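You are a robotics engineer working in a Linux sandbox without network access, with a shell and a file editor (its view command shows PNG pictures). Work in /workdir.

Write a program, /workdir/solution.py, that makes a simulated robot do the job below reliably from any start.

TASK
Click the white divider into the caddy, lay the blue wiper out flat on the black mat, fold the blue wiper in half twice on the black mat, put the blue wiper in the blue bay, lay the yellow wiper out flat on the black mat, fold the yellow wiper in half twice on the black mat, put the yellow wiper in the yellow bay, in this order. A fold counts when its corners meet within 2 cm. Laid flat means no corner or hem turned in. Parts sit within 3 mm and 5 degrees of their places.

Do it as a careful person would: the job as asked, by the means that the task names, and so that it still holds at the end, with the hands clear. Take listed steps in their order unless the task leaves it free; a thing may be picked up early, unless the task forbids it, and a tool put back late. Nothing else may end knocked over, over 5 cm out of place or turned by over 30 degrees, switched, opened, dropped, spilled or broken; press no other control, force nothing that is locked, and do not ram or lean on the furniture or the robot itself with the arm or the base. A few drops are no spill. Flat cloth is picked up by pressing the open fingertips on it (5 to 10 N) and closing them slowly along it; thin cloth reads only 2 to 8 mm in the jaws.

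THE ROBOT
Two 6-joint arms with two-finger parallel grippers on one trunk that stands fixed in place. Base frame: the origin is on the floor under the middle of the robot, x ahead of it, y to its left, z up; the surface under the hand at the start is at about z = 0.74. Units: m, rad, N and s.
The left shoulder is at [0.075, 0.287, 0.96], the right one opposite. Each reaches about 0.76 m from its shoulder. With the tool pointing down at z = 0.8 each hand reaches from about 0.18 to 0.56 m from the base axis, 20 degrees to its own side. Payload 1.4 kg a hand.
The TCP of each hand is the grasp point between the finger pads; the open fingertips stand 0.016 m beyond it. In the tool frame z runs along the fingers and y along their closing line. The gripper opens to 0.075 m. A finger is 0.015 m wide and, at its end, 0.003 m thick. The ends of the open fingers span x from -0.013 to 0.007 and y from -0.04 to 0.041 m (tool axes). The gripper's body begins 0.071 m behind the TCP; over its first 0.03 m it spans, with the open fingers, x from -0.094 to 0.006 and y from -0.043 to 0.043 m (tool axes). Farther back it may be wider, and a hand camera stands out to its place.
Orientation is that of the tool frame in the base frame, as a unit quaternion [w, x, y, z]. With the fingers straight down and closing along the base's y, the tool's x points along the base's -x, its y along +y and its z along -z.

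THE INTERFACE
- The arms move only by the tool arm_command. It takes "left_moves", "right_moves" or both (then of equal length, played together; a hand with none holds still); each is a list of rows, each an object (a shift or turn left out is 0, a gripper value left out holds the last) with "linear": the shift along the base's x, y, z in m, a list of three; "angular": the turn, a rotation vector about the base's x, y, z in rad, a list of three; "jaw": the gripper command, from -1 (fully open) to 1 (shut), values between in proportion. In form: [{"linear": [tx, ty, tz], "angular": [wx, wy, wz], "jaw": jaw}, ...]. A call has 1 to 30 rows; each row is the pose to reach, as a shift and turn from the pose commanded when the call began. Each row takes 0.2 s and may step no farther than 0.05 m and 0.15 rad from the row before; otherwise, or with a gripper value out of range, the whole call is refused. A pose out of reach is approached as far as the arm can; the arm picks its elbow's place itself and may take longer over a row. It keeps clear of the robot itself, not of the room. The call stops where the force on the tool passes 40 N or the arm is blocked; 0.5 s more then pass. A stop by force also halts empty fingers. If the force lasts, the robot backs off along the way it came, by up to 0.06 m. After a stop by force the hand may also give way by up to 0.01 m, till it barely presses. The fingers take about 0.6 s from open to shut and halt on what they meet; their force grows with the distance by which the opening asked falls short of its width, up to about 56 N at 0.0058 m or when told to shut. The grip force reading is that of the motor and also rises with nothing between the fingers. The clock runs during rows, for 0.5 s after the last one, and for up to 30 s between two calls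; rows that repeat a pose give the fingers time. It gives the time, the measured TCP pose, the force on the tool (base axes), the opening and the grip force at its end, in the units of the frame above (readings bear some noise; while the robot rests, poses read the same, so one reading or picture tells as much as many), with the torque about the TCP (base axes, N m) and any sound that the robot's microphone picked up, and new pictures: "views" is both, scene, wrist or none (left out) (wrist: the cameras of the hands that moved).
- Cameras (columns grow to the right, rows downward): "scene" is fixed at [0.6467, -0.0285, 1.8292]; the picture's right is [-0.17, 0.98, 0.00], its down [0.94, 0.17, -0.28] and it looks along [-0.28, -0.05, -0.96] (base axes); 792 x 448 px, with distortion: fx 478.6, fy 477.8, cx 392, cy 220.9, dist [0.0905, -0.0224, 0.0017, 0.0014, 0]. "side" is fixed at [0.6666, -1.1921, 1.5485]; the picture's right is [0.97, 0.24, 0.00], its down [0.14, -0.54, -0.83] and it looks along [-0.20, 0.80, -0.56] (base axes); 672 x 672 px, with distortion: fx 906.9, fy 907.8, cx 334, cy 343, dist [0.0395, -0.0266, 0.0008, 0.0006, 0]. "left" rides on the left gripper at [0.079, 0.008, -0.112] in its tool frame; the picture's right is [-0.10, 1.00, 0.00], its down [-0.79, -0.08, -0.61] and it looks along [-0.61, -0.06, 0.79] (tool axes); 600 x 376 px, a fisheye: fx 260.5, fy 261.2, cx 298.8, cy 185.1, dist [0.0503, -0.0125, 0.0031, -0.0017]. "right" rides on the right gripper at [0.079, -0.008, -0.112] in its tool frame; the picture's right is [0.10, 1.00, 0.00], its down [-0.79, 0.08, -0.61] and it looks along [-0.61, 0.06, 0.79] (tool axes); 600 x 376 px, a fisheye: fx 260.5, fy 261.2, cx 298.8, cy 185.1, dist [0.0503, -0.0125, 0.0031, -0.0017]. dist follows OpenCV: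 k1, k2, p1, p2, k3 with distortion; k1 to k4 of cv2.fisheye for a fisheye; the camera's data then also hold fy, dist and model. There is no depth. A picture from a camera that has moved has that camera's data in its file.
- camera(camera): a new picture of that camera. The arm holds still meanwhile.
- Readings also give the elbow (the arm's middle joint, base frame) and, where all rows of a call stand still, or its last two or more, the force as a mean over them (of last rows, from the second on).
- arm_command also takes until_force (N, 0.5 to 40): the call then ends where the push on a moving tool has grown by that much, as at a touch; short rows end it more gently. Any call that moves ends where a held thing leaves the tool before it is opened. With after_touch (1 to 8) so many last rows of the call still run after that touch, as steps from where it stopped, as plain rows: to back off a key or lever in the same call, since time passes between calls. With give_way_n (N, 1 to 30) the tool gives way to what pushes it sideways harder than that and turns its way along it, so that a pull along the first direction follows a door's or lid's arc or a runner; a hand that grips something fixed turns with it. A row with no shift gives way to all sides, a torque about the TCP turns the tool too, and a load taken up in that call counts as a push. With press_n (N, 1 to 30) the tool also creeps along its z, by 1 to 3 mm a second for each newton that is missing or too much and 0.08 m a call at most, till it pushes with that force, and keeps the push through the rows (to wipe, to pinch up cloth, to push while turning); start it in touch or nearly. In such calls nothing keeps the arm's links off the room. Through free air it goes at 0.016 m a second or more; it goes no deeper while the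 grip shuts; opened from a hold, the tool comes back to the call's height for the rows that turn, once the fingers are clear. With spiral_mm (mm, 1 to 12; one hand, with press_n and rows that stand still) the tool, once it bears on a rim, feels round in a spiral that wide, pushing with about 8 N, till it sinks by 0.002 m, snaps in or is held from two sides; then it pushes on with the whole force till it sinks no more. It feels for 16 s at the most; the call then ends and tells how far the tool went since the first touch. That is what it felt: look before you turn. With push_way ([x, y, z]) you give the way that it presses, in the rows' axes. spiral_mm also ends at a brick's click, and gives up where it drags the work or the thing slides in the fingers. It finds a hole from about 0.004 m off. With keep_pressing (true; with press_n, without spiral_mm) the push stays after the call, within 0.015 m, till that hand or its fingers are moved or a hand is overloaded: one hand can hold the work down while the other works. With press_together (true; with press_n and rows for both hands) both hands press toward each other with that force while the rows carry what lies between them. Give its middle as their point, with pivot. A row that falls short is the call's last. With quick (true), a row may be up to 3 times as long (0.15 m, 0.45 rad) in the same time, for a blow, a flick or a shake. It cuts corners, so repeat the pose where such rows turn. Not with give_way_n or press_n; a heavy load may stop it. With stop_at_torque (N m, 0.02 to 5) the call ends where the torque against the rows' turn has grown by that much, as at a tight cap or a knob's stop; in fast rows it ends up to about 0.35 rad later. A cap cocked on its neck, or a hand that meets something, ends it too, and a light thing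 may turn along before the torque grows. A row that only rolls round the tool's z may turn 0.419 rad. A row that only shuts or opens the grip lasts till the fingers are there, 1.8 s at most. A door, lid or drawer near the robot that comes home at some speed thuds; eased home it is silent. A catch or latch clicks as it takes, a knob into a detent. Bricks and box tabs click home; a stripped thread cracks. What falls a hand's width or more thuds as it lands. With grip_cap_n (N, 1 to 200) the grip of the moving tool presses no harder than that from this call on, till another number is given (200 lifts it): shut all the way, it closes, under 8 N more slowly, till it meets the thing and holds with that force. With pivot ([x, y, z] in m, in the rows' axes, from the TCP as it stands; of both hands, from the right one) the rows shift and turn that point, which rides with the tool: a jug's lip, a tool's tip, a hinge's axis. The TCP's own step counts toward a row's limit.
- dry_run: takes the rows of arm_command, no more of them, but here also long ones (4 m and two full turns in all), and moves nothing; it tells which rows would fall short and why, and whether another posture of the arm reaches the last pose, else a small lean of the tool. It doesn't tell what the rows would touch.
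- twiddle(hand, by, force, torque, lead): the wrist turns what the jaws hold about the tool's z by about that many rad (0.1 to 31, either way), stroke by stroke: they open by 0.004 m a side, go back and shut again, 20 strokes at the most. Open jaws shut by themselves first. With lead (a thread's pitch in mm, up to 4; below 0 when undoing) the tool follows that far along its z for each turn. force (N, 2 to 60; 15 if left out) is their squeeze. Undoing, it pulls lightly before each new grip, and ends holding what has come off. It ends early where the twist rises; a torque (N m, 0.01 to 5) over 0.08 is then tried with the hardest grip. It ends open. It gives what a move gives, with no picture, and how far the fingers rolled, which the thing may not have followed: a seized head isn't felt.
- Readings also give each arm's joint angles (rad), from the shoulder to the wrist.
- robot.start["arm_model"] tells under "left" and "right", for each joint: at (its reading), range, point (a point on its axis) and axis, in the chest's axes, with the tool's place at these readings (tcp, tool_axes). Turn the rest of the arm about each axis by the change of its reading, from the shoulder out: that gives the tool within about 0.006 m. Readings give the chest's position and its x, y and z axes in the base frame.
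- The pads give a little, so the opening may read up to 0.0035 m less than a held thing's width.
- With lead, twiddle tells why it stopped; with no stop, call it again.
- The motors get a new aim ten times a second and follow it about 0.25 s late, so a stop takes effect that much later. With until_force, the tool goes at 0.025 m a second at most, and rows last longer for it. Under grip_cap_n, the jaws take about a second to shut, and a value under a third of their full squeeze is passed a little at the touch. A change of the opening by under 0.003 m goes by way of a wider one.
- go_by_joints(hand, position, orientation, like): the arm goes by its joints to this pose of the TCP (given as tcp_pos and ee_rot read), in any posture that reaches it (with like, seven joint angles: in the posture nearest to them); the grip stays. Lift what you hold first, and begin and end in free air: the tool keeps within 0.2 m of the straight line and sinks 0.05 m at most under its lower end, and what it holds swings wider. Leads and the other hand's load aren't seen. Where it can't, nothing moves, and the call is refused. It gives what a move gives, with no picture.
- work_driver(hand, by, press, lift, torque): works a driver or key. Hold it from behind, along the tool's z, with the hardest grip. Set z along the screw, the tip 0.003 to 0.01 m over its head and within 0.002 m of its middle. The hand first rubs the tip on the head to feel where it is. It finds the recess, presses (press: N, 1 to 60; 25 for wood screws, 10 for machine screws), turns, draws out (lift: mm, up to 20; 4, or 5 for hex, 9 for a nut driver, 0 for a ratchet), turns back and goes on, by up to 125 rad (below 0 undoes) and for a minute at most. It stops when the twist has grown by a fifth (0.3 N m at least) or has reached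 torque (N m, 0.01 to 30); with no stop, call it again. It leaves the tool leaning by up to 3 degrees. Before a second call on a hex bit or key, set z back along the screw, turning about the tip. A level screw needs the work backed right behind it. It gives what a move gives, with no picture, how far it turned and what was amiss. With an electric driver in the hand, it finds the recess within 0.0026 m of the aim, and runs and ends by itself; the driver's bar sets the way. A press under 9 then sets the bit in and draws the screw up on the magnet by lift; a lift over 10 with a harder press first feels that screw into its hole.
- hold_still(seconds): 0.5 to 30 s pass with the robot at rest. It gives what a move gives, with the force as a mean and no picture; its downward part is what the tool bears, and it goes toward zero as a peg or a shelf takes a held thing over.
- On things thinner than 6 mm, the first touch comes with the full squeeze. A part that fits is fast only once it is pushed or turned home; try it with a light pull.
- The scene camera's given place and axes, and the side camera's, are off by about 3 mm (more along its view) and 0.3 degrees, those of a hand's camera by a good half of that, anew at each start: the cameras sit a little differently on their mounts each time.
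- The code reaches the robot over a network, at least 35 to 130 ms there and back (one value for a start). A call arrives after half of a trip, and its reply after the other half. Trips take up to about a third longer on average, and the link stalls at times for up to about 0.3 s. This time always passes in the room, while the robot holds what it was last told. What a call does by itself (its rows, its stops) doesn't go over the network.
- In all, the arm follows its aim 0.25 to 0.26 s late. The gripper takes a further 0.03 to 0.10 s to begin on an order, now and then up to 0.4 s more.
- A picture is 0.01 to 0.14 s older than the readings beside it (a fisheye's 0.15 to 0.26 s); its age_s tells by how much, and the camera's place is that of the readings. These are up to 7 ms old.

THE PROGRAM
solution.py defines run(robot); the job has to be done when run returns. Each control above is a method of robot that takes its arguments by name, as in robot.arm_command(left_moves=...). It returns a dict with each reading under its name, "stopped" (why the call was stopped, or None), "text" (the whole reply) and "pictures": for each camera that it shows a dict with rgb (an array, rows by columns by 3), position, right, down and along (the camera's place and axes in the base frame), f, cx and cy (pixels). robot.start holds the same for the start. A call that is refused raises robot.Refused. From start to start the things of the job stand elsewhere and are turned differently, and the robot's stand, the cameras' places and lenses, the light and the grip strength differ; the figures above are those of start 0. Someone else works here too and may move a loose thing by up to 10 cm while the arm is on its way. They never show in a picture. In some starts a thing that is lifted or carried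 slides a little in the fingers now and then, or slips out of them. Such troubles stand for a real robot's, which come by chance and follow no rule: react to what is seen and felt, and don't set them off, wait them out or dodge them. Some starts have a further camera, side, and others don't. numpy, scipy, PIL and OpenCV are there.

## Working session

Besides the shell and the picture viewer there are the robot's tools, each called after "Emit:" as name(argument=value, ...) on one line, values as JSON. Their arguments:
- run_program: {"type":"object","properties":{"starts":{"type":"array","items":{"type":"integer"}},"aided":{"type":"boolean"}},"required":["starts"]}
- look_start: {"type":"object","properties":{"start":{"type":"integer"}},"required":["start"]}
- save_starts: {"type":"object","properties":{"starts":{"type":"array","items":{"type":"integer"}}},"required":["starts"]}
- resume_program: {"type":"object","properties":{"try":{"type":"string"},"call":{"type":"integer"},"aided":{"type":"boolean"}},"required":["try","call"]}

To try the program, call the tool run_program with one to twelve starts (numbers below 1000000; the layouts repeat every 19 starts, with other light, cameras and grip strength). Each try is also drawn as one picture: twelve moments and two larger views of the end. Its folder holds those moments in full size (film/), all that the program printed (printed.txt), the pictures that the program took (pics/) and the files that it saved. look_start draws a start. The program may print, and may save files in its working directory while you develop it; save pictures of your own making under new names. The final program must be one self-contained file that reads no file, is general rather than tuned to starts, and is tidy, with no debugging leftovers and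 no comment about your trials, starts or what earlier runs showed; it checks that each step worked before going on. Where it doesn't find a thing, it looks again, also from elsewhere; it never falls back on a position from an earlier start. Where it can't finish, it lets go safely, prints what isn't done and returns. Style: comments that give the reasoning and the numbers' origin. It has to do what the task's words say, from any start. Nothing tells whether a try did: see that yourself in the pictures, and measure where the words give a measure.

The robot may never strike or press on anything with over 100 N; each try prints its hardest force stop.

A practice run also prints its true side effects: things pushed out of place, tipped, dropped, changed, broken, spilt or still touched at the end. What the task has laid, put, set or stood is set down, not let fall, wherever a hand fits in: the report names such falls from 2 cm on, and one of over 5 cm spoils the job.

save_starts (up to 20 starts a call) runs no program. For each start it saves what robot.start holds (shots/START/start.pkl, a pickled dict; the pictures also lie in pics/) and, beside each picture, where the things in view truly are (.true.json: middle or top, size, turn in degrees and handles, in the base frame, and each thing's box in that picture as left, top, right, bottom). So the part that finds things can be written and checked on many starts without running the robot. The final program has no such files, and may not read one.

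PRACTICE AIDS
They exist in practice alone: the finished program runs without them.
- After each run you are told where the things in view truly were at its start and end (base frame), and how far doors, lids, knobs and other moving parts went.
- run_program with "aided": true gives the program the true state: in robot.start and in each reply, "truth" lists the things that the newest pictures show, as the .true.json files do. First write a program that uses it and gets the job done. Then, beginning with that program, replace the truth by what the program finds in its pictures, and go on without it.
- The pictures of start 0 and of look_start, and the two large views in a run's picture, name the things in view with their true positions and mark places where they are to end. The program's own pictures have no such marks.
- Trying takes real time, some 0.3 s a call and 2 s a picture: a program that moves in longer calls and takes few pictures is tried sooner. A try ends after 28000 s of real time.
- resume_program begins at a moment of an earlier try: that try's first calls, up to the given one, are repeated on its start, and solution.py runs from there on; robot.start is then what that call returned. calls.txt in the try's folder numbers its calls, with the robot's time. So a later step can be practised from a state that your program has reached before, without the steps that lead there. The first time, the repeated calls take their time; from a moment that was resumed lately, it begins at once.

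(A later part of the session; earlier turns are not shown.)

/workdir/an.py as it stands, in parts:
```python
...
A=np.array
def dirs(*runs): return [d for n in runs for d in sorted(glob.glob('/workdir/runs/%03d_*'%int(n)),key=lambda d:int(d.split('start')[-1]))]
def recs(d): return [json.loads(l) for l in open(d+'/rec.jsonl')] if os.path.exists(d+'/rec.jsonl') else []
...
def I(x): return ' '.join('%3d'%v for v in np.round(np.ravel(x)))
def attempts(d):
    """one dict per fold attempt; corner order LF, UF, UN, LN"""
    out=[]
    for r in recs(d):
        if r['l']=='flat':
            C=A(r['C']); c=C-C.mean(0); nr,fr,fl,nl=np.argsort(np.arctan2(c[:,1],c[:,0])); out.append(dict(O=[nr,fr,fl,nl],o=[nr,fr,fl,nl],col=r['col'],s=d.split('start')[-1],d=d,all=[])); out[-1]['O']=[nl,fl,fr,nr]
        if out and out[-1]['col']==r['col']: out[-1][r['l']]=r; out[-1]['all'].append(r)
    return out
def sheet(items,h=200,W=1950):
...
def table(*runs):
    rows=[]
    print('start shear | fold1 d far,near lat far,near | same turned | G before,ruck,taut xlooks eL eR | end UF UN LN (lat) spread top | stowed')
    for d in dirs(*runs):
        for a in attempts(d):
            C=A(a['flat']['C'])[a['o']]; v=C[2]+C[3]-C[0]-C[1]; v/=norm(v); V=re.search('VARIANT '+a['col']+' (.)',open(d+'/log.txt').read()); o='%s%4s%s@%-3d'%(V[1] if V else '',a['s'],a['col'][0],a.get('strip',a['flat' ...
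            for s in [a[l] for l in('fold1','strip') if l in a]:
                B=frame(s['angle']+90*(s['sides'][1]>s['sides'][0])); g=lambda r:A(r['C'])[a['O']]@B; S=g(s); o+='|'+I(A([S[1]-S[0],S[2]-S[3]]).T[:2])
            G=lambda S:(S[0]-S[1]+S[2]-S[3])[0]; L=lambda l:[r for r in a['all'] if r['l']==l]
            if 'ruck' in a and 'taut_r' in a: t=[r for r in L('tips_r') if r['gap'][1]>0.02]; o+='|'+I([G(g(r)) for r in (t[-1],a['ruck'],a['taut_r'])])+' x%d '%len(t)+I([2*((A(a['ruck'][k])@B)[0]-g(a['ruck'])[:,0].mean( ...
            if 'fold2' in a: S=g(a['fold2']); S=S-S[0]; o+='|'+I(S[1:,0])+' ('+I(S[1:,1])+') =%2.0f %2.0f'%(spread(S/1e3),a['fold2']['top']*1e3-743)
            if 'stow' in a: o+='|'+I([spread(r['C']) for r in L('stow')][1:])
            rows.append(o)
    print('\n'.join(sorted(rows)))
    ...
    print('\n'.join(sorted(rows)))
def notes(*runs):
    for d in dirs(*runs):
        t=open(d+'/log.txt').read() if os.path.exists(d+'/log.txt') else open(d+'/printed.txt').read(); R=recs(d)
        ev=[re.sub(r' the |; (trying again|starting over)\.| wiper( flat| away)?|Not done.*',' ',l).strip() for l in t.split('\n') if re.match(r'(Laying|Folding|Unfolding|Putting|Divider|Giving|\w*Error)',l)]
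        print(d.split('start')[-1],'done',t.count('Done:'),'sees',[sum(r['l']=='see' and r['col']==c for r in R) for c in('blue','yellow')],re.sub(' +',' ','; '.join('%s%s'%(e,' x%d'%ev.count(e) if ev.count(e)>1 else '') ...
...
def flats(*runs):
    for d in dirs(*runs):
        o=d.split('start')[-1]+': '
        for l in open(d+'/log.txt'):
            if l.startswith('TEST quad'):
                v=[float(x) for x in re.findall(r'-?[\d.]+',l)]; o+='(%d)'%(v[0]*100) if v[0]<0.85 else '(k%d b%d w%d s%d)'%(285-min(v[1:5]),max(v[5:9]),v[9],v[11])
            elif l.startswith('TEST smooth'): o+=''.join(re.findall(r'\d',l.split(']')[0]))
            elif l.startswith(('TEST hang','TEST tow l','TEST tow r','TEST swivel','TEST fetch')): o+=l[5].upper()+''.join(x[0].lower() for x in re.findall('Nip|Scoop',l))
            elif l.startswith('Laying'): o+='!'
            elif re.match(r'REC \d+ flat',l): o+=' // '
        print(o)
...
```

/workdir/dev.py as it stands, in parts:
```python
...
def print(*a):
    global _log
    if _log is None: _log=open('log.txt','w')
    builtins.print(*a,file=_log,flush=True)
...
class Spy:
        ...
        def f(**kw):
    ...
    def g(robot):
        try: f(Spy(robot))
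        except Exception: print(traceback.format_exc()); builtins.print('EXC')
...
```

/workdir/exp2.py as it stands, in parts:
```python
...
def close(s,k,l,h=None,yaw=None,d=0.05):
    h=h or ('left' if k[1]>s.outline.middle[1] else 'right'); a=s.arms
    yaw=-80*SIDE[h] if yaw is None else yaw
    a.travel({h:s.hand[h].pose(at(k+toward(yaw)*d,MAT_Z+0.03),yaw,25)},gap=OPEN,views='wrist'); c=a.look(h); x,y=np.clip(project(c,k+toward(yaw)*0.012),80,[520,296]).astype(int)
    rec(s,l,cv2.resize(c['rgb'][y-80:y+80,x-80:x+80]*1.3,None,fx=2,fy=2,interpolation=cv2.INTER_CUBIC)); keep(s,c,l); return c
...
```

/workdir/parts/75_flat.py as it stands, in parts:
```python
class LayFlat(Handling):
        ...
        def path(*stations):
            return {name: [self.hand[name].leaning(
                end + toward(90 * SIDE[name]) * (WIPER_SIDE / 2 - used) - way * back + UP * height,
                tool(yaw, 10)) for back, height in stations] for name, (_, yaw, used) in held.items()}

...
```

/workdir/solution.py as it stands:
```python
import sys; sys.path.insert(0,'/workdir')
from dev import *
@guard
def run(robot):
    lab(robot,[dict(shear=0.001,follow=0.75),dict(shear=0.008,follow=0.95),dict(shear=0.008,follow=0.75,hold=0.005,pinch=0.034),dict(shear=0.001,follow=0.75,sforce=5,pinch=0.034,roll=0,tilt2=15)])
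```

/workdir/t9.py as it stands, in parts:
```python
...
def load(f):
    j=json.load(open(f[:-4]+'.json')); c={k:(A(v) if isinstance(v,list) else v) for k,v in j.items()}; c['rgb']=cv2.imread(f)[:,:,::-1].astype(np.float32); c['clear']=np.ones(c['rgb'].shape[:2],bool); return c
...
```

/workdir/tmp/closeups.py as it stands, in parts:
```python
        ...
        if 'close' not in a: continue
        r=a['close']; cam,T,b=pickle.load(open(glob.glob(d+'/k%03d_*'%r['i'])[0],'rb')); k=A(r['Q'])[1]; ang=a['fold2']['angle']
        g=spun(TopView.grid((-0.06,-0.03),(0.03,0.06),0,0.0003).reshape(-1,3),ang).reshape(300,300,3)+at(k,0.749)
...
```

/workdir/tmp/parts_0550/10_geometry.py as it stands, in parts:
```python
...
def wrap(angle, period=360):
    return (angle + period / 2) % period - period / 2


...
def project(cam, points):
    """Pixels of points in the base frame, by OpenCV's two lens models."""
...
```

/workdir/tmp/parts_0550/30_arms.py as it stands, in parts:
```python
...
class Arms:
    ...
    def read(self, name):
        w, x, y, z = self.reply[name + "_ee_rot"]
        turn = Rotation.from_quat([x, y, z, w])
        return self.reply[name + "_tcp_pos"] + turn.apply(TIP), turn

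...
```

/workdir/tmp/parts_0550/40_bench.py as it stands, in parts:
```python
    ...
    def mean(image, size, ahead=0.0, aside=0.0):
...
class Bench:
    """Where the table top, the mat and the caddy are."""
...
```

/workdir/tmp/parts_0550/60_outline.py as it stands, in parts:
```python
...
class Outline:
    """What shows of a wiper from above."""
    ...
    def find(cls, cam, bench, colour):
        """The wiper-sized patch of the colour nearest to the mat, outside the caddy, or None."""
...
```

View /workdir/tmp/a.png

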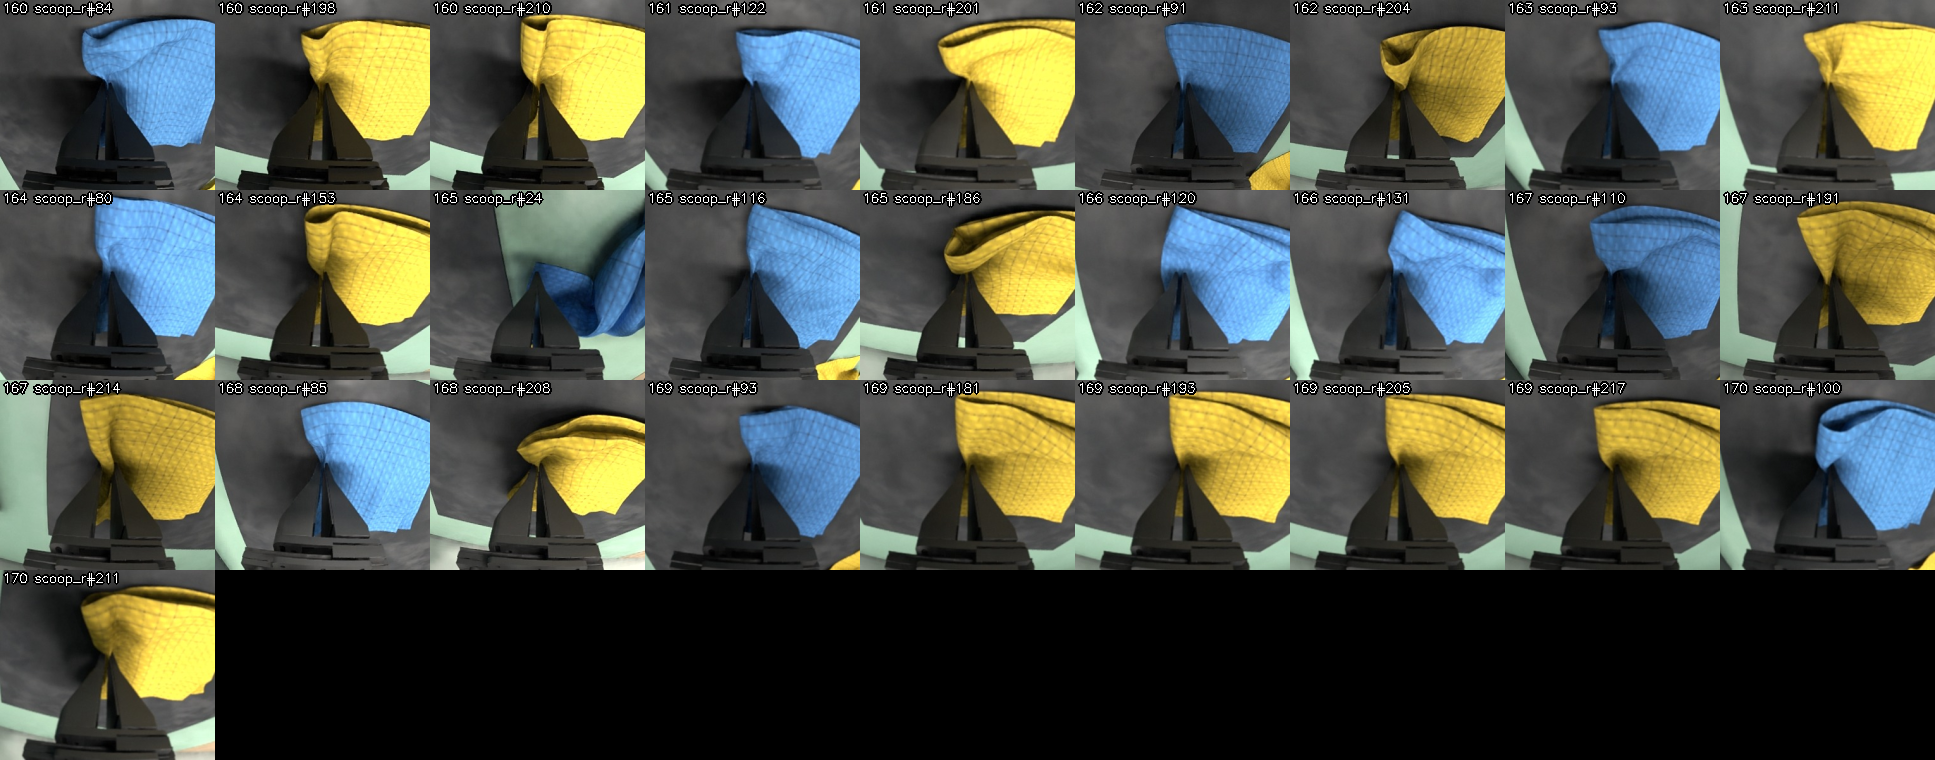

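```bash
cd /workdir && ls runs/242_start150 | grep -v '^[pk]0' ; tail -n 6 runs/242_start150/solution.py runs/240_start136/solution.py 2>/dev/null| cut -c1-600; python3 - <<'E'
import sys; sys.path.insert(0,'/workdir')
from an import *
rows=[]
for d in dirs(231,240,242):
    T=open(d+'/log.txt').read()
    for a in attempts(d):
        if 'fold2' not in a: continue
        R=a['all'][a['all'].index(a['fold2']):]; k=[i for i,r in enumerate(R) if r['l']=='wall']
        if not k: continue
        k=k[0]; V=re.search('VARIANT '+a['col']+' (.)',T); f=lambda r:(lambda g:(g-g[0])[1:])(A(r['C'])[a['O']][:,1]*1e3); S=R[k-2:k+3]
        rows.append(d.split('/')[-1][:3]+' %s %s%s z%d '%(V[1] if V else '',a['s'],a['col'][0],R[k]['tip'][2]*1e3-743)+' |'.join(I(f(q)-f(p)) for p,q in zip(S,S[1:]))+' total '+I(f(S[-1])-f(S[0])))
print('\n'.join(sorted(rows)[-34:]))
E
```

```text
calls.txt
film
film.png
log.txt
pics
printed.txt
rec.jsonl
solution.py
==> runs/242_start150/solution.py <==
from dev import *
@guard
def run(robot):
    high=((-0.11,0.145),(-0.075,0.135),(-0.04,0.115),(0.015,0.08),(0.052,0.035),(0.062,0.018))
    mid=((-0.11,0.11),(-0.03,0.11),(0.025,0.08),(0.055,0.04),(0.065,0.018))
    lab(robot,[dict(arc=high),dict(arc=mid,bias=0.003,lbias=0.002,spring=0.022),dict(arc=mid,sroll=25,bias=-0.001,lbias=-0.002,spring=0.022),dict(arc=mid,sbite=0.023,F=7)],rounds=16,stows=5)

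==> runs/240_start136/solution.py <==
import sys; sys.path.insert(0,'/workdir')
from dev import *
@guard
def run(robot):
    far=dict(off=0.032,tipbite=0.046,skew=-1)
    lab(robot,[dict(),dict(ruck=0.016,**far),dict(ruck=0.028,light=0.013),dict(light=0.013,**far)],rounds=16,stows=6)
240 0 140b z54  -5   6   6 | -6   5   4 |  3   1  -3 |  0   0   0 total  -8  12   7
240 0 144b z55   0   4   2 |  1  -1  -1 |  0   8   3 |  1   0   0 total   2  11   4
240 0 147y z53  -2   7   6 | -1   3   2 | -3   3   1 |  0   0   0 total  -6  13   9
240 1 139y z53  -3   3   3 |-11   4   2 | -6   1 -14 |  0  -1  -1 total -20   7 -10
240 1 142y z52   0   1   1 |  2   1   1 |  4   5   4 | -1   0   0 total   5   7   6
240 1 144y z51   0   2   1 |  2   3   1 |  2  13   8 | -1  -1  -1 total   3  17   9
240 1 145b z56  -7   1   0 |  1   7   7 | -4   3  -4 |  1   0   0 total  -9  11   3
240 2 136y z54  -4   0  -1 | -1   5   5 | -2  11   6 |  1   0   0 total  -6  16  10
240 2 138b z54   0   3   0 |-13   0  -1 | -5   3  -1 |  1   0   0 total -17   6  -2
240 2 142b z54  -3   4   3 |  4   0  -2 |  7   9   2 |  0   0   0 total   8  13   3
240 2 143y z52  -2   8   8 | -2  18  10 |  0  21   5 |  0  -1  -2 total  -4  46  21
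240 2 145y z55  -2   2   2 | -4  10   8 | -1   5   4 |  0  -1  -1 total  -7  16  13
240 2 146b z54  -4   2   1 | -1   1   0 |  0   6  -1 |  1   0   0 total  -4   9   0
240 3 139b z55  -2   0   0 | -3   2   0 |  0   8   1 |  1  -1   0 total  -4   9   1
240 3 140y z50  -4   0   0 | -3  -3  -2 | -2  17   3 |  1  -1  -1 total  -8  13   0
240 3 143b z55   0  -1   0 | -1   1   0 | -3  10   1 |  0  -1   0 total  -4   9   1
240 3 146y z53   1   1   1 |  1   9   2 | -1  15   2 |  0   0   0 total   1  25   5
240 3 147b z52  -2   2   2 |  3   7   5 | -1   4  -1 |  1   0   0 total   1  13   6
242 0 148b z140  -1   0   1 |  5  -9 -17 | -5  13  19 |  1   0   0 total   0   4   3
242 0 150y z138   1   1   0 |-28 -51 -13 | 30  65  28 |  2   2   1 total   5  17  16
242 0 152b z138  -2   3   3 | 33  -6   1 |-32  19  -2 |  0   0   0 total  -1  16   2
242 0 153y z134  -2   5   4 | -1 -21   7 | -1  36   3 |  1   0   0 total  -3  20  14
242 0 159y z136  -2   4   4 |  2 -30  -5 | -2  49  13 |  0   0   0 total  -2  23  12
242 1 149b z103  -4   1   2 | -6  -2  -1 | -8  -2   0 |  1   0   1 total -17  -3   2
242 1 153b z103  -1   4   0 | -4  -4  -9 |-12  11   2 |  1   0   0 total -16  11  -7
242 1 154y z101   1   4   5 | -4  -9  -8 |  4  13   4 |  0  -1   0 total   1   7   1
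242 1 157b z103   0   1   0 |  8  -5   9 |-14  34   0 |  1   0   1 total  -5  30  10
242 2 148y z99  -5   2   2 | -1  -3  -3 |  5  12   7 |  0   0   0 total  -1  11   6
242 2 150b z104  -5   1   1 |  1  -5  -3 |  6  15  21 |  0   0   0 total   2  11  19
242 2 154b z102  -3  -1   0 | -5  -1  -2 |  1   9  11 |  0   0   0 total  -7   7   9
242 2 157y z101  -2  -1  -1 |  1   7   3 | -8  10  13 |  0   1   1 total  -9  17  16
242 2 158b z105  -2   0   0 | -4  -4  -2 |  5  17  18 |  1   0   0 total   0  13  16
242 3 152y z102   0   0   1 |  1  -3  -3 | -3  10  10 |  1   0   0 total  -1   7   8
242 3 159b z106  -2   1   1 | -3  -7  -6 |-13   3   1 |  0  -1   0 total -18  -4  -4
```

```bash
cd /workdir && ls runs/264_start160/pics | sed -n '60,90p' | tr '\n' ' '; grep -n '^#7[2-9]' runs/264_start160/log.txt | cut -c1-60; sed -n '72,78p' runs/264_start160/calls.txt | cut -c1-200; python3 an.py stages 264 160b,168b,161b,165y,169y,163y,169b 'flat|fold|swung|down'
```

```text
071_scene.png 072_scene.json 072_scene.png 073_left.json 073_left.png 073_right.json 073_right.png 080_left.json 080_left.png 080_right.json 080_right.png 087_right.json 087_right.png 091_scene.json 091_scene.png 092_scene.json 092_scene.png 093_left.json 093_left.png 093_right.json 093_right.png 099_scene.json 099_scene.png 100_right.json 100_right.png 105_right.json 105_right.png 107_right.json 107_right.png 108_right.json 108_right.png 135:#72 overview/park/travel/glide t230(+6.5) | r [0.1047, -
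139:#74 n/slide/touch/travel/glide t239(+9.6) | l [0.4129, 0
144:#75 _up/turn/slide/touch/glide t242(+2.1) | l [0.4156, 0
145:#76 e_up/turn/slide/touch/stay t244(+2.4) | l [0.4163, 0
146:#77 b/line_up/turn/slide/glide t247(+3.3) | l [0.3552, 0
147:#78 e_up/turn/slide/rise/glide t248(+1.2) | l [0.3497, 0
148:#79 overview/park/travel/glide t254(+5.4) | l [0.1029, 0
72 229.8 s arm_command
73 230.0 s camera
74 239.4 s arm_command
75 241.5 s arm_command
76 243.9 s arm_command
77 247.2 s arm_command
78 248.4 s arm_command
06:16:10
160b flat      278 -161   1 |561 -161   1 |559 117   1 |278 125   1 
160b fold1     484 -175   1 |487 -175   2 |486 102   3 |490 109   1 tip 362 -160   8
160b swung     539 -19   1 |540   5   9 |486 102   3 |490 110   1 tip 436  42  47
160b down      490 103  11 |476 116  18 |487 107   3 |490 110   1 tip 361  92  18
160b fold2     490 103  12 |475 115  19 |487 107   3 |490 110   1 
161b flat      298 -193   1 |575 -181   1 |573 100   1 |293  91   1 
161b fold1     480 -195   6 |482 -191   5 |485  89   1 |484  91   1 tip 356 -180   5
161b swung     533 -40   1 |531 -19   6 |485  89   1 |484  91   1 tip 430  20  46
161b down      488  78  12 |472  91  17 |483  92   2 |482  93   1 tip 358  74  16
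161b fold2     488  78  12 |472  91  17 |483  92   1 |482  93   1 
163y flat      260 -159   1 |542 -145   1 |528 130   1 |252 127   3 
163y fold1     488 -169   3 |490 -167   4 |492 106   2 |490 118   1 tip 363 -153   8
163y swung     542 -16   3 |546   9   4 |492 106   1 |490 118   1 tip 440  48  50
163y down      496 104  16 |486 121  13 |488 111   2 |490 119   1 tip 366 102  17
163y fold2     496 104  16 |488 121  14 |490 111   2 |490 119   1 
165y flat      313 -255  10 |594 -258   1 |593  27   5 |307  25   4 
165y fold1     485 -244   1 |494 -243  12 |487  41  10 |488  40   1 tip 364 -233   8
165y swung     531 -99  11 |541 -86   1 |487  41  10 |488  40   1 tip 437 -31  48
165y down      485  27  16 |487  39   6 |487  42   4 |488  40   1 tip 359  23  18
165y fold2     485  27  16 |487  39   6 |487  41   4 |488  40   1 
168b flat      327 -156   1 |603 -177   1 |628 106   1 |346 130   1 
168b fold1     491 -170   1 |486 -172   2 |485 111   3 |489 114   1 tip 364 -158   9
168b swung     538 -14   4 |540   6   8 |485 111   3 |489 114   1 tip 436  44  49
168b down      486 104  13 |476 119  14 |486 114   3 |488 115   1 tip 361  93  18
168b fold2     486 104  13 |476 119  15 |486 113   3 |488 115   1 
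169b flat      283 -210   1 |561 -210   1 |568  72   4 |282  76   1 
169b fold1     475 -198   1 |474 -198   3 |486  82   6 |485  86   2 tip 350 -182   8
169b swung     527 -42   5 |526 -24   8 |486  82   6 |485  86   2 tip 422  18  46
169b down      488  76  12 |479  88  11 |485  84   3 |485  86   1 tip 357  72  19
169b fold2     488  76  12 |479  88  10 |485  84   3 |485  86   1 
169y flat      282 -174   8 |564 -182   1 |575 104   1 |287 108   4 
169y fold1     483 -180   1 |490 -178   1 |493 108   2 |492 104   1 tip 361 -162   9
169y swung     538 -12  10 |545  -2   8 |493 108   2 |492 104   1 tip 435  41  49
169y down      493  98  18 |495 106  17 |492 110   2 |491 106   1 tip 364  90  17
169y fold2     494  98  17 |496 104  16 |492 110   2 |492 106   1 
```

```bash
cd /workdir && python3 - <<'E'
s=open('an.py').read()
s=s.replace("def notes(","""def close(run,start,call=2,key='fold2',hand='left'):
    \"\"\"the corner stack in the first wrist picture after key\"\"\"
    import dev
    it=[]
    for d in dirs(run):
        for a in attempts(d):
            if key in a and (start=='all' or a['s']+a['col'][0] in start.split(',')):
                f=[f for f in sorted(glob.glob(d+'/pics/*_%s.png'%hand)) if int(f.split('/')[-1][:3])>=a[key]['call']][:1]
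                if f:
                    c={k:A(v) if isinstance(v,list) else v for k,v in json.load(open(f[0][:-3]+'json')).items()}; x,y=dev.project(c,A(a[key]['C']).mean(0)); im=cv2.getRectSubPix(cv2.imread(f[0]),(170,110),(x+45,y+20)); it.append((cv2.resize(im,None,fx=3,fy=3,interpolation=cv2.INTER_CUBIC),a['s']+a['col'][0]))
    sheet(it,300)
def notes(""")
open('an.py','w').write(s)
E
python3 an.py close 264 160b,168b,161b,165y,169y,163y,169b,162y; cp tmp/a.png tmp/b.png; python3 an.py show 264 all swung 150; python3 -c "
import cv2,numpy as np
a,b=cv2.imread('tmp/a.png'),cv2.imread('tmp/b.png'); W=max(a.shape[1],b.shape[1]); cv2.imwrite('tmp/a.png',np.vstack([np.pad(x,((0,0),(0,W-x.shape[1]),(0,0))) for x in (b,a[:300])]))"
```

```text
06:16:18
06:16:18
```

View /workdir/tmp/a.png

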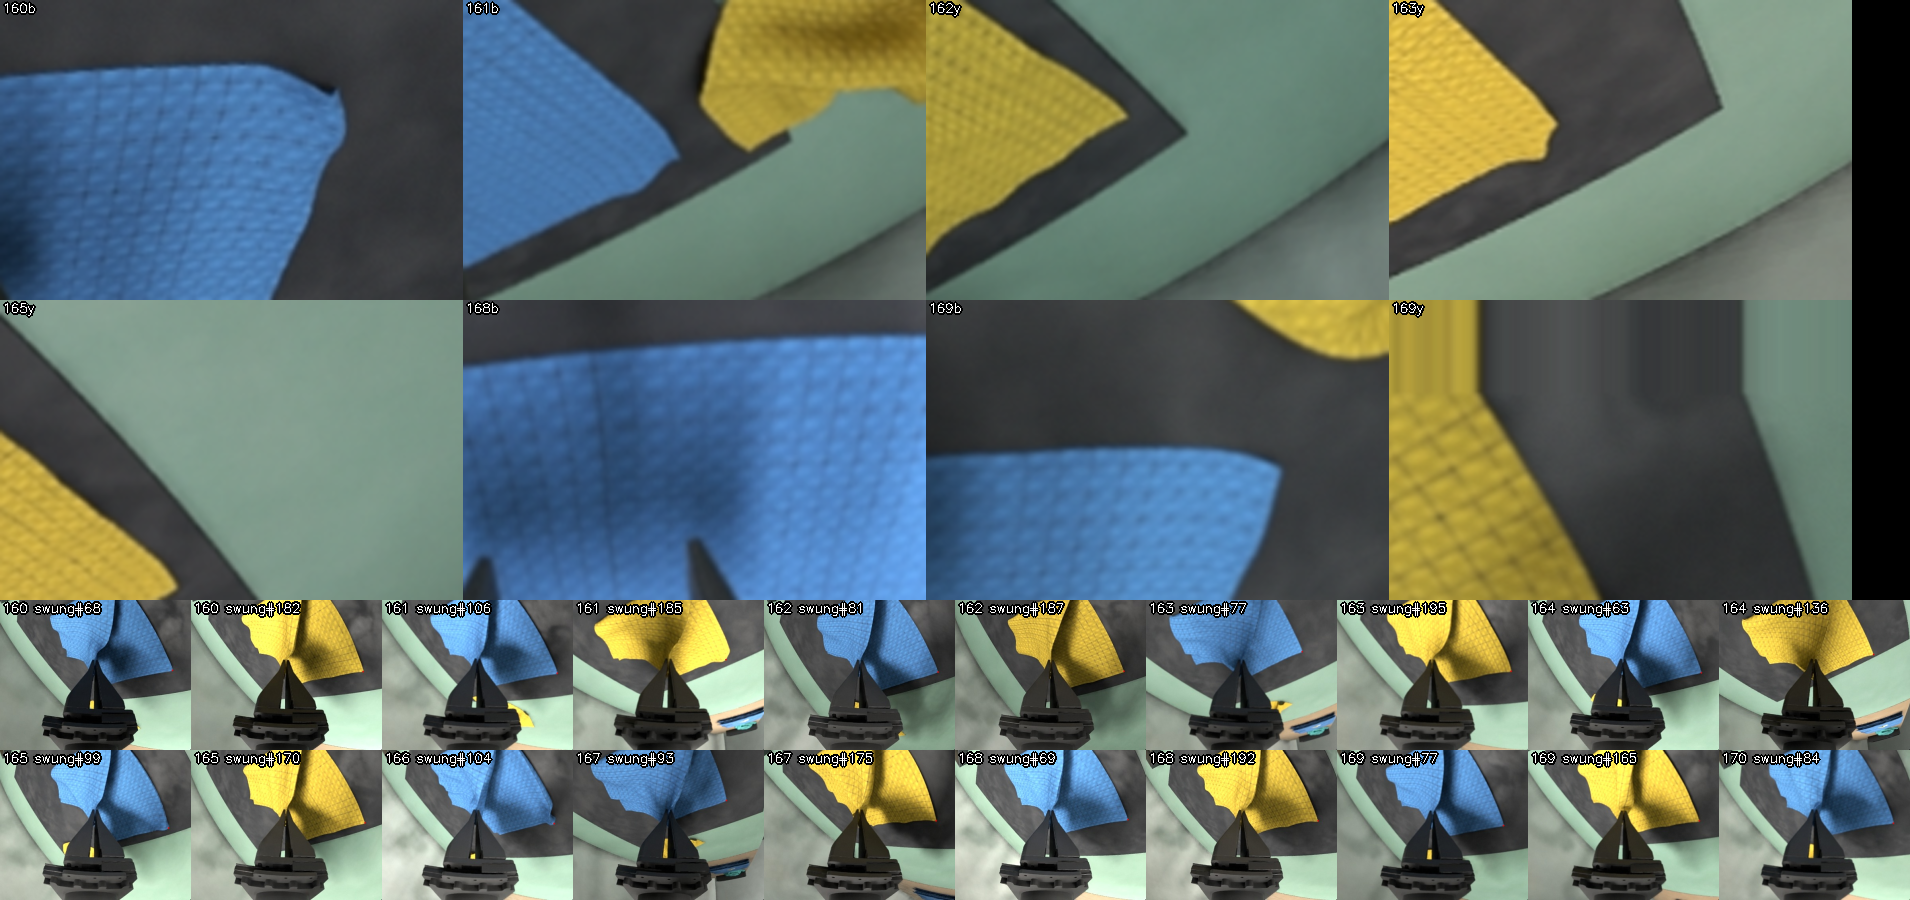

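```bash
cd /workdir && python3 an.py show 264 171b,168y,163y,166b,160y,170b,170y see 135
```

```text
06:16:45
```

View /workdir/tmp/a.png

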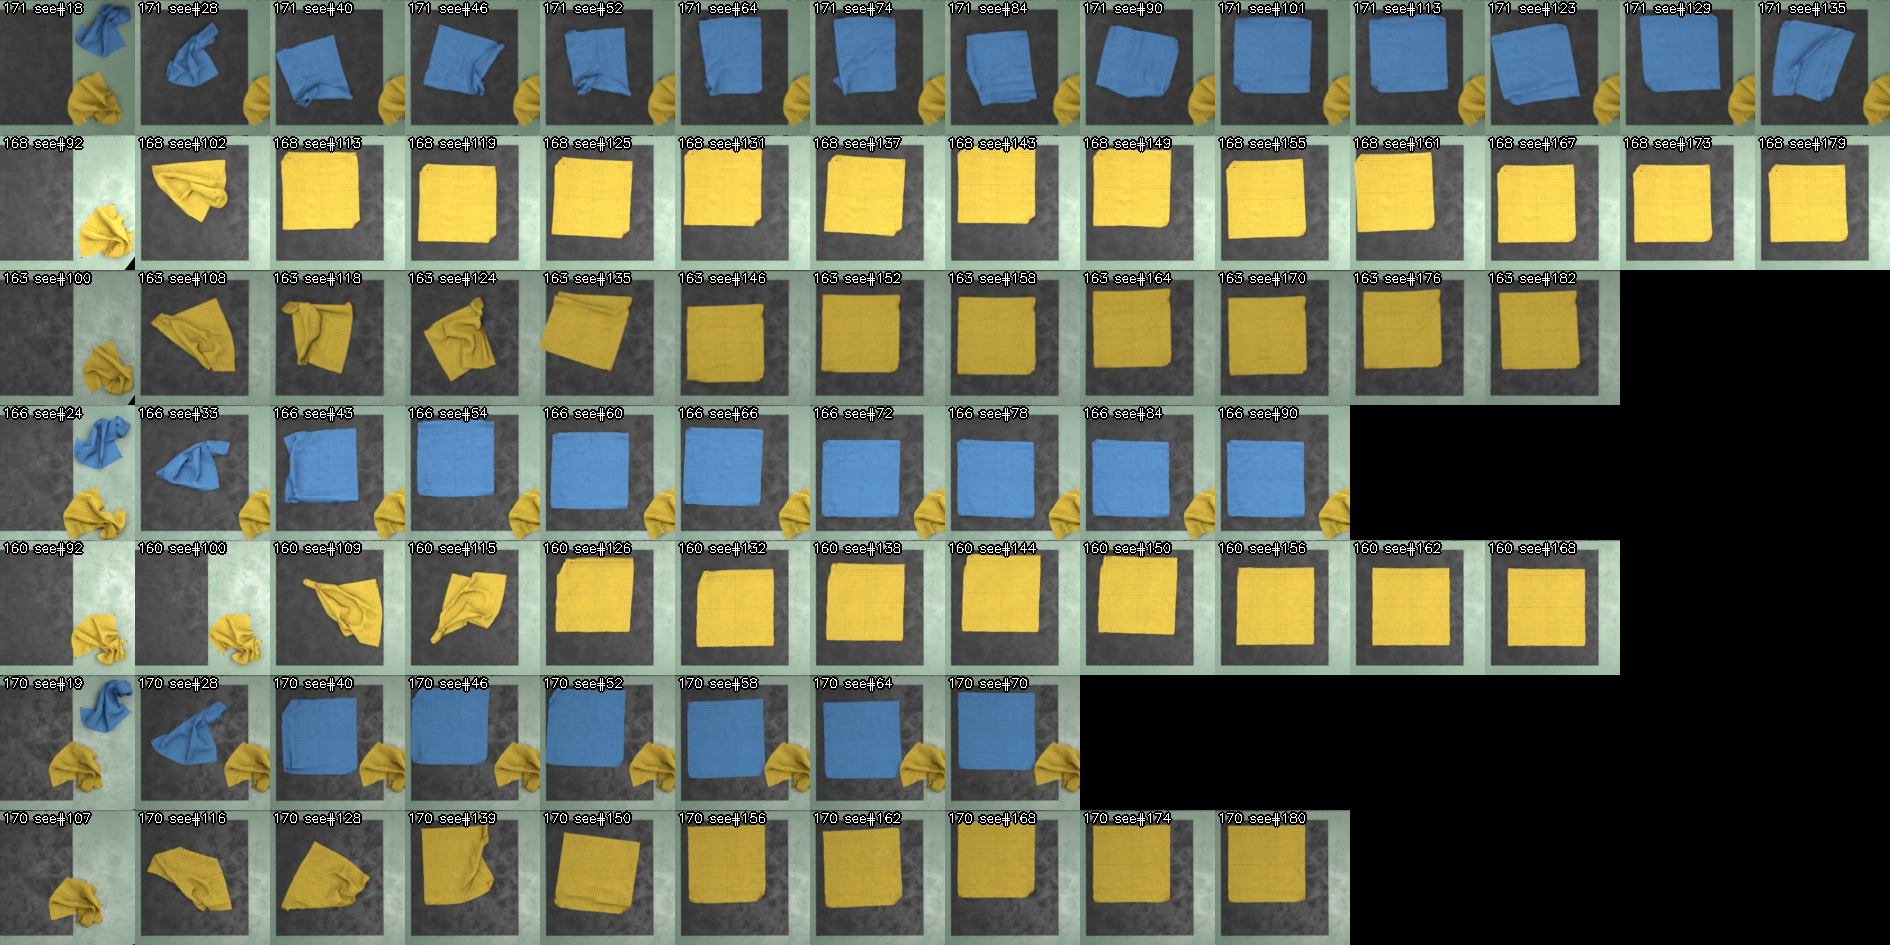

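```bash
cd /workdir && cat > tmp/grips.py <<'E'
import sys; sys.path.insert(0,'/workdir')
from an import *
import collections,pickle,dev
from dev import Outline,Bench,wrap
stat=collections.defaultdict(list)
for d in dirs(*sys.argv[1:]):
    R={r['i']:r for r in recs(d)}; hist={c:[[] for _ in range(4)] for c in('blue','yellow')}; last={}; r=None; pend=None
    for l in open(d+'/log.txt'):
        m=re.match(r'REC (\d+) see',l)
        if m:
            r=R[int(m[1])]
            if r['share']>0.85 and r['wav']<0.025 and 'C' in r: last[r['col']]=(r,[list(h) for h in hist[r['col']]])
        elif l.startswith('TEST hang'): v=[int(x) for x in re.findall(r'-?\d+',l)]; pend=[('l','H%d'%abs(v[0])),('r','H%d'%abs(v[len(v)//2]))]
        elif re.match('TEST tow [lr]',l): pend=[(l.split()[2][0],float(re.findall(r'-?\d+',l)[0]))]
        elif pend and re.match(r'#\d+ \S*scoop t',l) and 'C' in r:
            for h,k in pend:
                m=re.search(r'\| %s \[([^\]]*)\] F\S+ \S+ \S+ gap (\S+)'%h,l); p=A([float(x) for x in m[1].split(',')]); D=norm((A(r['C'])-p)[:,:2],axis=1)
                if not isinstance(k,str):
                    c,_,b=pickle.load(open(glob.glob(d+'/k%03d_*'%r['i'])[0],'rb')); B=Bench.__new__(Bench); B.__dict__=b; o=Outline.find(c,B,r['col']); cn=min(o.corners,key=lambda c:norm((c.tip-p)[:2])); k='Ttip' if abs(wrap(k+90-cn.inward,180))<20 else 'Tedge'
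                if D.min()<0.06: hist[r['col']][D.argmin()].append(k+'!'*(float(m[2])<0.5))
            pend=None
    for col,(r,H) in last.items():
        Q=A(r['Q'])
        for c,h in zip(A(r['C']),H):
            i=norm(Q-c,axis=1).argmin(); stat[' '.join(h)].append((round(norm((c-Q[i])[:2])*1e3),round(c[2]*1e3-743),round(r['blunt'][i]*1e3)))
for k,v in sorted(stat.items(),key=lambda kv:-len(kv[1])):
    v=A(v)
    if len(v)>2 or v[:,2].max()>27: print('%-22s n%3d median in,z,b'%(k,len(v)),I(np.median(v,0)),' bad:',' '.join('%d/%d/%d'%tuple(x) for x in v if x[2]>27))
E
python3 tmp/grips.py 223 231 242 264; echo; python3 tmp/grips.py 240
```

```text
                       n 87 median in,z,b   2   1  16  bad: 9/1/28 22/1/35 20/20/46
H90                    n 70 median in,z,b   3   1  16  bad: 17/1/34 10/17/32 16/1/29
Tedge H90              n 15 median in,z,b   3   2  18  bad: 34/1/44
H45                    n 15 median in,z,b   4   4  16  bad: 11/15/28 10/1/28 14/5/30
Ttip H90               n 13 median in,z,b   5   1  18  bad: 
H90 H90                n 11 median in,z,b   3   2  16  bad: 
Tedge H0               n  5 median in,z,b   3   3  16  bad: 
H45 H90                n  5 median in,z,b  11   5  22  bad: 12/1/30
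Tedge H90 H90          n  5 median in,z,b   2   3  17  bad: 
H90 H45                n  4 median in,z,b  12   2  24  bad: 20/18/46 16/1/32
H45 H45 H45            n  4 median in,z,b   2   4  18  bad: 
H0                     n  4 median in,z,b   3   6  15  bad: 
H90 H90 H90            n  3 median in,z,b  15   3  34  bad: 15/1/34 23/20/50
H45 H45                n  3 median in,z,b  14   7  19  bad: 38/14/28
H90 H90 H45            n  3 median in,z,b   8   1  22  bad: 
Tedge                  n  3 median in,z,b   1   7  16  bad: 
H90 H90 H90 H90        n  3 median in,z,b   3   1  19  bad: 15/3/28
H90! H90               n  3 median in,z,b   8  10  22  bad: 
H90 H45 H90            n  2 median in,z,b  10  10  27  bad: 13/20/30
H45! H90 H45           n  1 median in,z,b  13   1  37  bad: 13/1/37
H45 H45! H45           n  1 median in,z,b  24  27  40  bad: 24/27/40

                       n 32 median in,z,b   2   1  16  bad: 
H90                    n 23 median in,z,b   3   1  17  bad: 
Ttip H90               n  6 median in,z,b   3   1  18  bad: 
Tedge H90              n  4 median in,z,b   3   2  18  bad: 
H90 H90                n  4 median in,z,b   4   2  18  bad: 
H90 H45                n  3 median in,z,b   2   1  13  bad: 
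Tedge H0               n  3 median in,z,b   2   4  17  bad: 
H0                     n  2 median in,z,b  26   2  40  bad: 51/1/65
```

```bash
cd /workdir && ls -d tmp/parts* tmp/*.py | tr '\n' ' '; grep -rl 'class Nip' tmp runs/*/solution.py *.py | head -3; f=$(grep -rl 'class Nip' tmp | head -1); grep -A16 'class Nip' $f; grep -l 'Nip' runs/*/log.txt | cut -c6-8 | uniq | tr '\n' ' '; python3 an.py flats 217 223 | cut -c1-330
```

```text
tmp/80_fold_gather.py tmp/80_fold_leftfirst.py tmp/80_fold_mflat.py tmp/80_fold_mpinch.py tmp/80_fold_over.py tmp/80_fold_seed.py tmp/80_fold_trace.py tmp/80_fold_v2.py tmp/80_fold_z2.py tmp/80_fold_z217.py tmp/80_fold_zbig.py tmp/80_fold_zlay.py tmp/80_onehand.py tmp/closeups.py tmp/dev_0535.py tmp/dev_old.py tmp/dev_onehand.py tmp/e1.py tmp/e2.py tmp/e3.py tmp/e4.py tmp/ears.py tmp/ed.py tmp/grips.py tmp/parts_0040 tmp/parts_0300 tmp/parts_0330 tmp/parts_0420 tmp/parts_0515 tmp/parts_0550 tmp/plan_test.py tmp/sh.py tmp/t.py tmp/x.py tmp/e3.py
tmp/parts_0330/70_handling.py
sub(70,'''class Handling:''','''class Nip:
    """A pinch whose crease runs into a corner's tip. One across the tip would leave a dog-ear."""

    DEPTH = 0.034  # so far from the tip, both fingers land on the cloth

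    def __init__(self, pin, yaw, tilt):
        self.pin, self.yaw, self.tilt = pin, yaw, tilt
        self.gap, self.sweep, self.shut = PINCH, np.zeros(3), (pin, tool(yaw, tilt))

    def pose(self, misses):
        return self.shut

    def taken(self, tip, hem):
        """How much of a hem lies between its corner and the fingertips."""
        return (self.DEPTH + self.gap / 2) / 2 ** 0.5 - 0.005


231 06:17:32
112: (27)H(82)H(k6 b26 w4 s-6)21(k0 b22 w2 s-3)30(k0 b20 w3 s-4) // (30)T(49)H(65)H(k21 b28 w7 s-11)30(k6 b25 w6 s-6)21(k4 b24 w3 s-4) // 
113: (28)T(46)H(k16 b30 w4 s-20)30(k5 b28 w4 s-11)21(k2 b20 w5 s-10)20(k3 b47 w5 s-4)31(k15 b26 w6 s-19)20(k2 b24 w4 s-4) // (31)!(31)!(31)!(31)!(31)!(31)!(31)!(31)!(31)!(31)!(31)!(31)!(31)!(31)!(31)!(31)!(31)!(31)!(31)!(31)!(31)!(31)!(31)!(31)!(31)!(31)!(31)!(31)!(31)!(31)!(31)!(31)!(31)!(31)!(31)!(31)!(31)!(31)!(31)!(31)!
114: (30)T(34)H(52)H(53)H(k9 b21 w5 s3)30(k6 b21 w4 s2)21(k3 b18 w4 s2) // (31)T(56)H(74)H(k17 b22 w10 s-3)30(k6 b22 w5 s0)21(k4 b20 w3 s0) // 
115: (30)T(41)H(k10 b19 w6 s-17)30(k3 b18 w5 s-8)21(k0 b19 w5 s-7)20(k-1 b18 w4 s-6) // (35)T(58)H(k8 b18 w6 s11)21(k4 b20 w3 s6)30(k3 b18 w2 s7)31(k3 b18 w3 s5) // (32)H(33)H(48)H(k5 b22 w3 s6)21(k6 b20 w3 s6)30(k1 b18 w2 s3) // 
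116: (30)H!(28)H(k10 b18 w6 s-19)30(k5 b15 w4 s-13)21(k0 b15 w4 s-9)20(k0 b16 w3 s-9)20(k1 b15 w3 s-8)20(k0 b15 w2 s-8) // (32)T(61)H(k33 b26 w16 s6)21(k3 b24 w4 s3)30(k0 b18 w3 s7) // 
117: (30)!(30)!(30)!(30)!(30)!(30)!(30)!(30)!(30)!(30)!(30)!(30)!(30)!(30)!(30)!(30)!(30)!(30)!(30)!(30)!(30)!(30)!(30)!(30)!(30)!(30)!(30)!(30)!(30)!(30)!(30)!(30)!(30)!(30)!(30)!(30)!(30)!(30)!(30)!(30)!
118: (28)T(45)H!(45)H(k13 b20 w6 s-7)30(k5 b18 w4 s-8)21(k1 b18 w4 s-7) // (30)T(57)H(k3 b17 w3 s11)21(k1 b16 w3 s6)30(k1 b15 w3 s6) // 
119: (30)T!(30)T!(30)T(35)H(72)H(79)H(k21 b19 w11 s-2)30(k2 b18 w3 s-4)21(k-1 b16 w6 s-2) // (31)T(38)H(53)H(k13 b18 w8 s-10)21(k1 b17 w2 s-4)30(k-1 b17 w2 s-2) // 
120: (31)T!(31)T(39)H(k24 b35 w15 s-26)30(k5 b33 w3 s-8)21(k-1 b24 w3 s-5) // (32)T!(31)T(63)H(k21 b22 w12 s-7)21(k4 b21 w4 s-2)30(k-1 b19 w2 s-3) // 
121: (25)T(48)H(k7 b16 w5 s-8)30(k2 b17 w3 s-4)21(k0 b17 w3 s-5) // (34)H(36)H(45)H(k54 b17 w13 s20)21(k16 b15 w8 s3)30(k12 b17 w9 s-1)21(k10 b17 w7 s-1)30(k10 b18 w8 s-2)30(k10 b16 w9 s-2)21(k10 b18 w8 s-3)21(k8 b17 w7 s-2)30(k9 b17 w7 s-3)H(k13 b17 w9 s-4)21(k9 b17 w8 s-3)30(k8 b16 w9 s-1) // 
122: (26)T(41)H!(42)H(46)H(k23 b32 w12 s-2)30(k12 b33 w7 s0)21(k2 b24 w3 s4) // (34)H(36)H!(36)H(k47 b19 w30 s14)H(k30 b28 w5 s2)21(k10 b28 w8 s-7)30(k10 b31 w7 s-5)31(k33 b24 w36 s-37)S(73)H(k42 b27 w21 s16)30(k22 b23 w8 s0)21(k2 b32 w3 s2)31(k21 b34 w24 s-32)20(k-2 b35 w2 s2)21(k0 b33 w2 s3)30(k-1 b33 w4 s2)31(k28 b35 w16 s-27
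123: (30)T!(31)T!(31)T!(31)T!(31)T!(31)T!(31)T!(31)T(43)H!(44)H!(44)H(k6 b17 w4 s-14)30(k3 b17 w3 s-9)21(k3 b18 w3 s-6) // (33)T(68)H!(66)H(k17 b16 w8 s17)21(k3 b17 w2 s7)30(k0 b17 w2 s5) // 
124: (29)T(46)H(k4 b24 w3 s-9)30(k2 b22 w3 s-7)21(k0 b22 w3 s-6)20(k-2 b22 w2 s-1) // 
125: (31)T(43)H(k5 b17 w3 s-14)30(k1 b17 w3 s-12)21(k-1 b17 w4 s-7)20(k0 b18 w4 s-5)20(k-1 b17 w4 s-5)20(k0 b17 w3 s-5) // (30)T(64)H(k14 b19 w11 s5)21(k9 b17 w7 s2)30(k1 b17 w4 s4) // 
126: (29)H(k6 b26 w3 s-12)30(k8 b22 w3 s-13)21(k5 b30 w2 s-9)31(k20 b24 w6 s-19)20(k2 b26 w3 s-2)30(k4 b24 w2 s-5)21(k0 b26 w3 s-2)31(k19 b24 w11 s-18)20(k8 b26 w5 s-11)H
127: (28)H!(28)H!(27)H!(28)H(71)H(75)H(k7 b34 w4 s2)30(k1 b30 w2 s1)21(k2 b34 w6 s2)20(k14 b34 w11 s19)31
128: (29)T(39)H(k28 b26 w18 s-32)30(k2 b18 w5 s-10)21(k2 b19 w3 s-9)20(k4 b20 w3 s-5)20(k2 b20 w3 s-4) // (35)T(k164 b28 w110 s76)H(k5 b26 w5 s5)21(k3 b22 w4 s4)30(k4 b19 w5 s3) // 
129: (27)T(40)H(k22 b36 w10 s-2)30(k1 b33 w3 s-4)21(k-2 b26 w3 s-4)31(k16 b20 w17 s-19)20(k0 b21 w3 s-6)20(k-2 b18 w3 s-4) // (31)T(53)H(k6 b18 w5 s-2)21(k3 b17 w4 s-2)30(k0 b18 w3 s-1) // 
130: (31)T!(31)T!(31)T!(30)T!(30)T(61)H(82)H!(77)H!(76)H(k19 b24 w8 s-6)21
131: (26)H(k10 b28 w13 s-6)30(k2 b27 w5 s-6)21(k1 b34 w5 s-6)31(k31 b26 w21 s-28)20(k-1 b26 w4 s-9)21(k-1 b34 w5 s-9)30(k0 b32 w4 s-5)31(k13 b22 w14 s-23)20(k-3 b34 w5 s-5)H
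132: (28)T(42)H(k7 b28 w4 s-16)30(k5 b30 w3 s-10)21(k2 b30 w3 s-6)31(k21 b28 w7 s-23)20(k-1 b30 w2 s-4)21(k6 b24 w7 s-6)30(k2 b28 w3 s-5)31(k30 b28 w13 s-23)20
133: (30)T(32)H(45)H(47)S(47)H(82)H(k37 b34 w11 s-7)21(k4 b44 w5 s6)30(k0 b32 w2 s1)20(k41 b32 w27 s44)H
134: (31)T(42)H!(42)H(k9 b19 w4 s-18)30(k1 b17 w3 s-10)21(k1 b18 w3 s-9)20(k2 b18 w2 s-4) // (34)T(54)H(k13 b17 w6 s16)21(k2 b17 w2 s7)30(k-1 b17 w3 s5) // 
135: (29)H(k10 b18 w5 s-18)30(k2 b17 w4 s-12)21(k0 b17 w4 s-7)20(k-1 b17 w2 s0) // (32)T(64)H(k10 b30 w6 s12)21(k3 b26 w4 s5)30(k-1 b26 w2 s1)20(k23 b26 w15 s23)31(k-3 b26 w4 s2)21(k-3 b28 w3 s3)30(k-3 b28 w3 s2)20(k33 b28 w18 s22)31
```

```bash
cd /workdir && python3 an.py flats 231 | sed -E 's/[0-9]{2}\(k[^)]*\)/./g' | cut -c1-260; python3 an.py flats 264 242 240 | sed -E 's/[0-9]{2,3}!?\(k[^)]*\)//g; s/\(k[^)]*\)/(k)/g' | tr '/' '\n' | grep H | awk '{n=gsub(/H\(/,"");c[n]++}END{for(k in c)print k" hangs:",c[k]}'
```

```text
06:17:37
124: (29)Ts(42)Hnn(39)Hsn(50)Hnn(41)S(42)Hsn(40)S(42)Hnn(47)S(47)Hsn(80)Hnn!(79)Hns!(77)Hnn(k26 b22 w10 s-2)21
125: (31)Tn(35)Hsn(60)Hnn(74)Hnn(77)Hsn(72)S(75)Hsn(k30 b18 w12 s6)... // (30)Tn(49)S(51)Hnn(82)Hns!(80)Hnn(73)Hsn(k51 b26 w18 s-38)......Hsn(k42 b37 w21 s-26)30
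126: (29)Tn(37)Hsn(69)Hnn(71)Hsn(73)S(72)Hnn(k33 b32 w36 s-6)Hsn!(84)Hnn(81)Hsn(79)Hsn(79)S(77)Hnn(k22 b20 w7 s8).30
127: (28)Tn(37)Hsn(76)Hnn(76)Hss(80)S(79)Hnn!(79)Hsn(k36 b41 w30 s10)Hsn(81)Hns!(81)Hns!(79)S(75)Hnn(80)Hnn(78)Hsn
128: (29)Tn(36)Hss(k13 b41 w8 s-18)...... // 
129: (27)Tn(34)Hsn(71)Hnn(76)Hsn(74)Hnn(73)S(69)Hnn(65)Hsn(k29 b26 w13 s10)... // (31)Tn(38)Hnn(k35 b20 w12 s7).. // 
130: (31)Tn(38)Hss(k26 b41 w24 s-22).......Hnn(k28 b24 w33 s8)Hns(80)S(82)Hnn(81)Hsn!
131: (26)Tn!(25)Ts!(25)Hnn(38)Hsn(51)Hnn!(49)Hns!(49)Hnn(39)Hss(71)Hnn(72)Hns!(25)Tn!(25)Tn(31)Hss!(31)Hnn!
132: (28)Tn(39)Hsn(83)Hnn(k26 b15 w11 s-5).. // (30)Tn(60)Hns!(57)Hnn(73)Hsn(k33 b44 w26 s-5)Hnn!(k36 b24 w15 s0)......Hnn(k25 b36 w15 s0).30
133: (30)Tn(34)Hnn(40)Hnn(41)S(43)Hsn(44)S(37)Hsn(64)Hsn(k25 b24 w9 s2).. // (31)Tn(50)Hnn(65)Hnn(58)Hns(k49 b19 w25 s16)Hnn(78)Hsn(k53 b26 w10 s-11)... // 
134: (31)Tn(36)Hss(k39 b35 w45 s-38)Hnn(k40 b24 w10 s-17).. // 
135: (29)Hnn!(29)Hnn(43)Hsn(k47 b20 w14 s-6)..........Hnn
1 hangs: 41
2 hangs: 11
3 hangs: 7
4 hangs: 3
5 hangs: 1
7 hangs: 1
```

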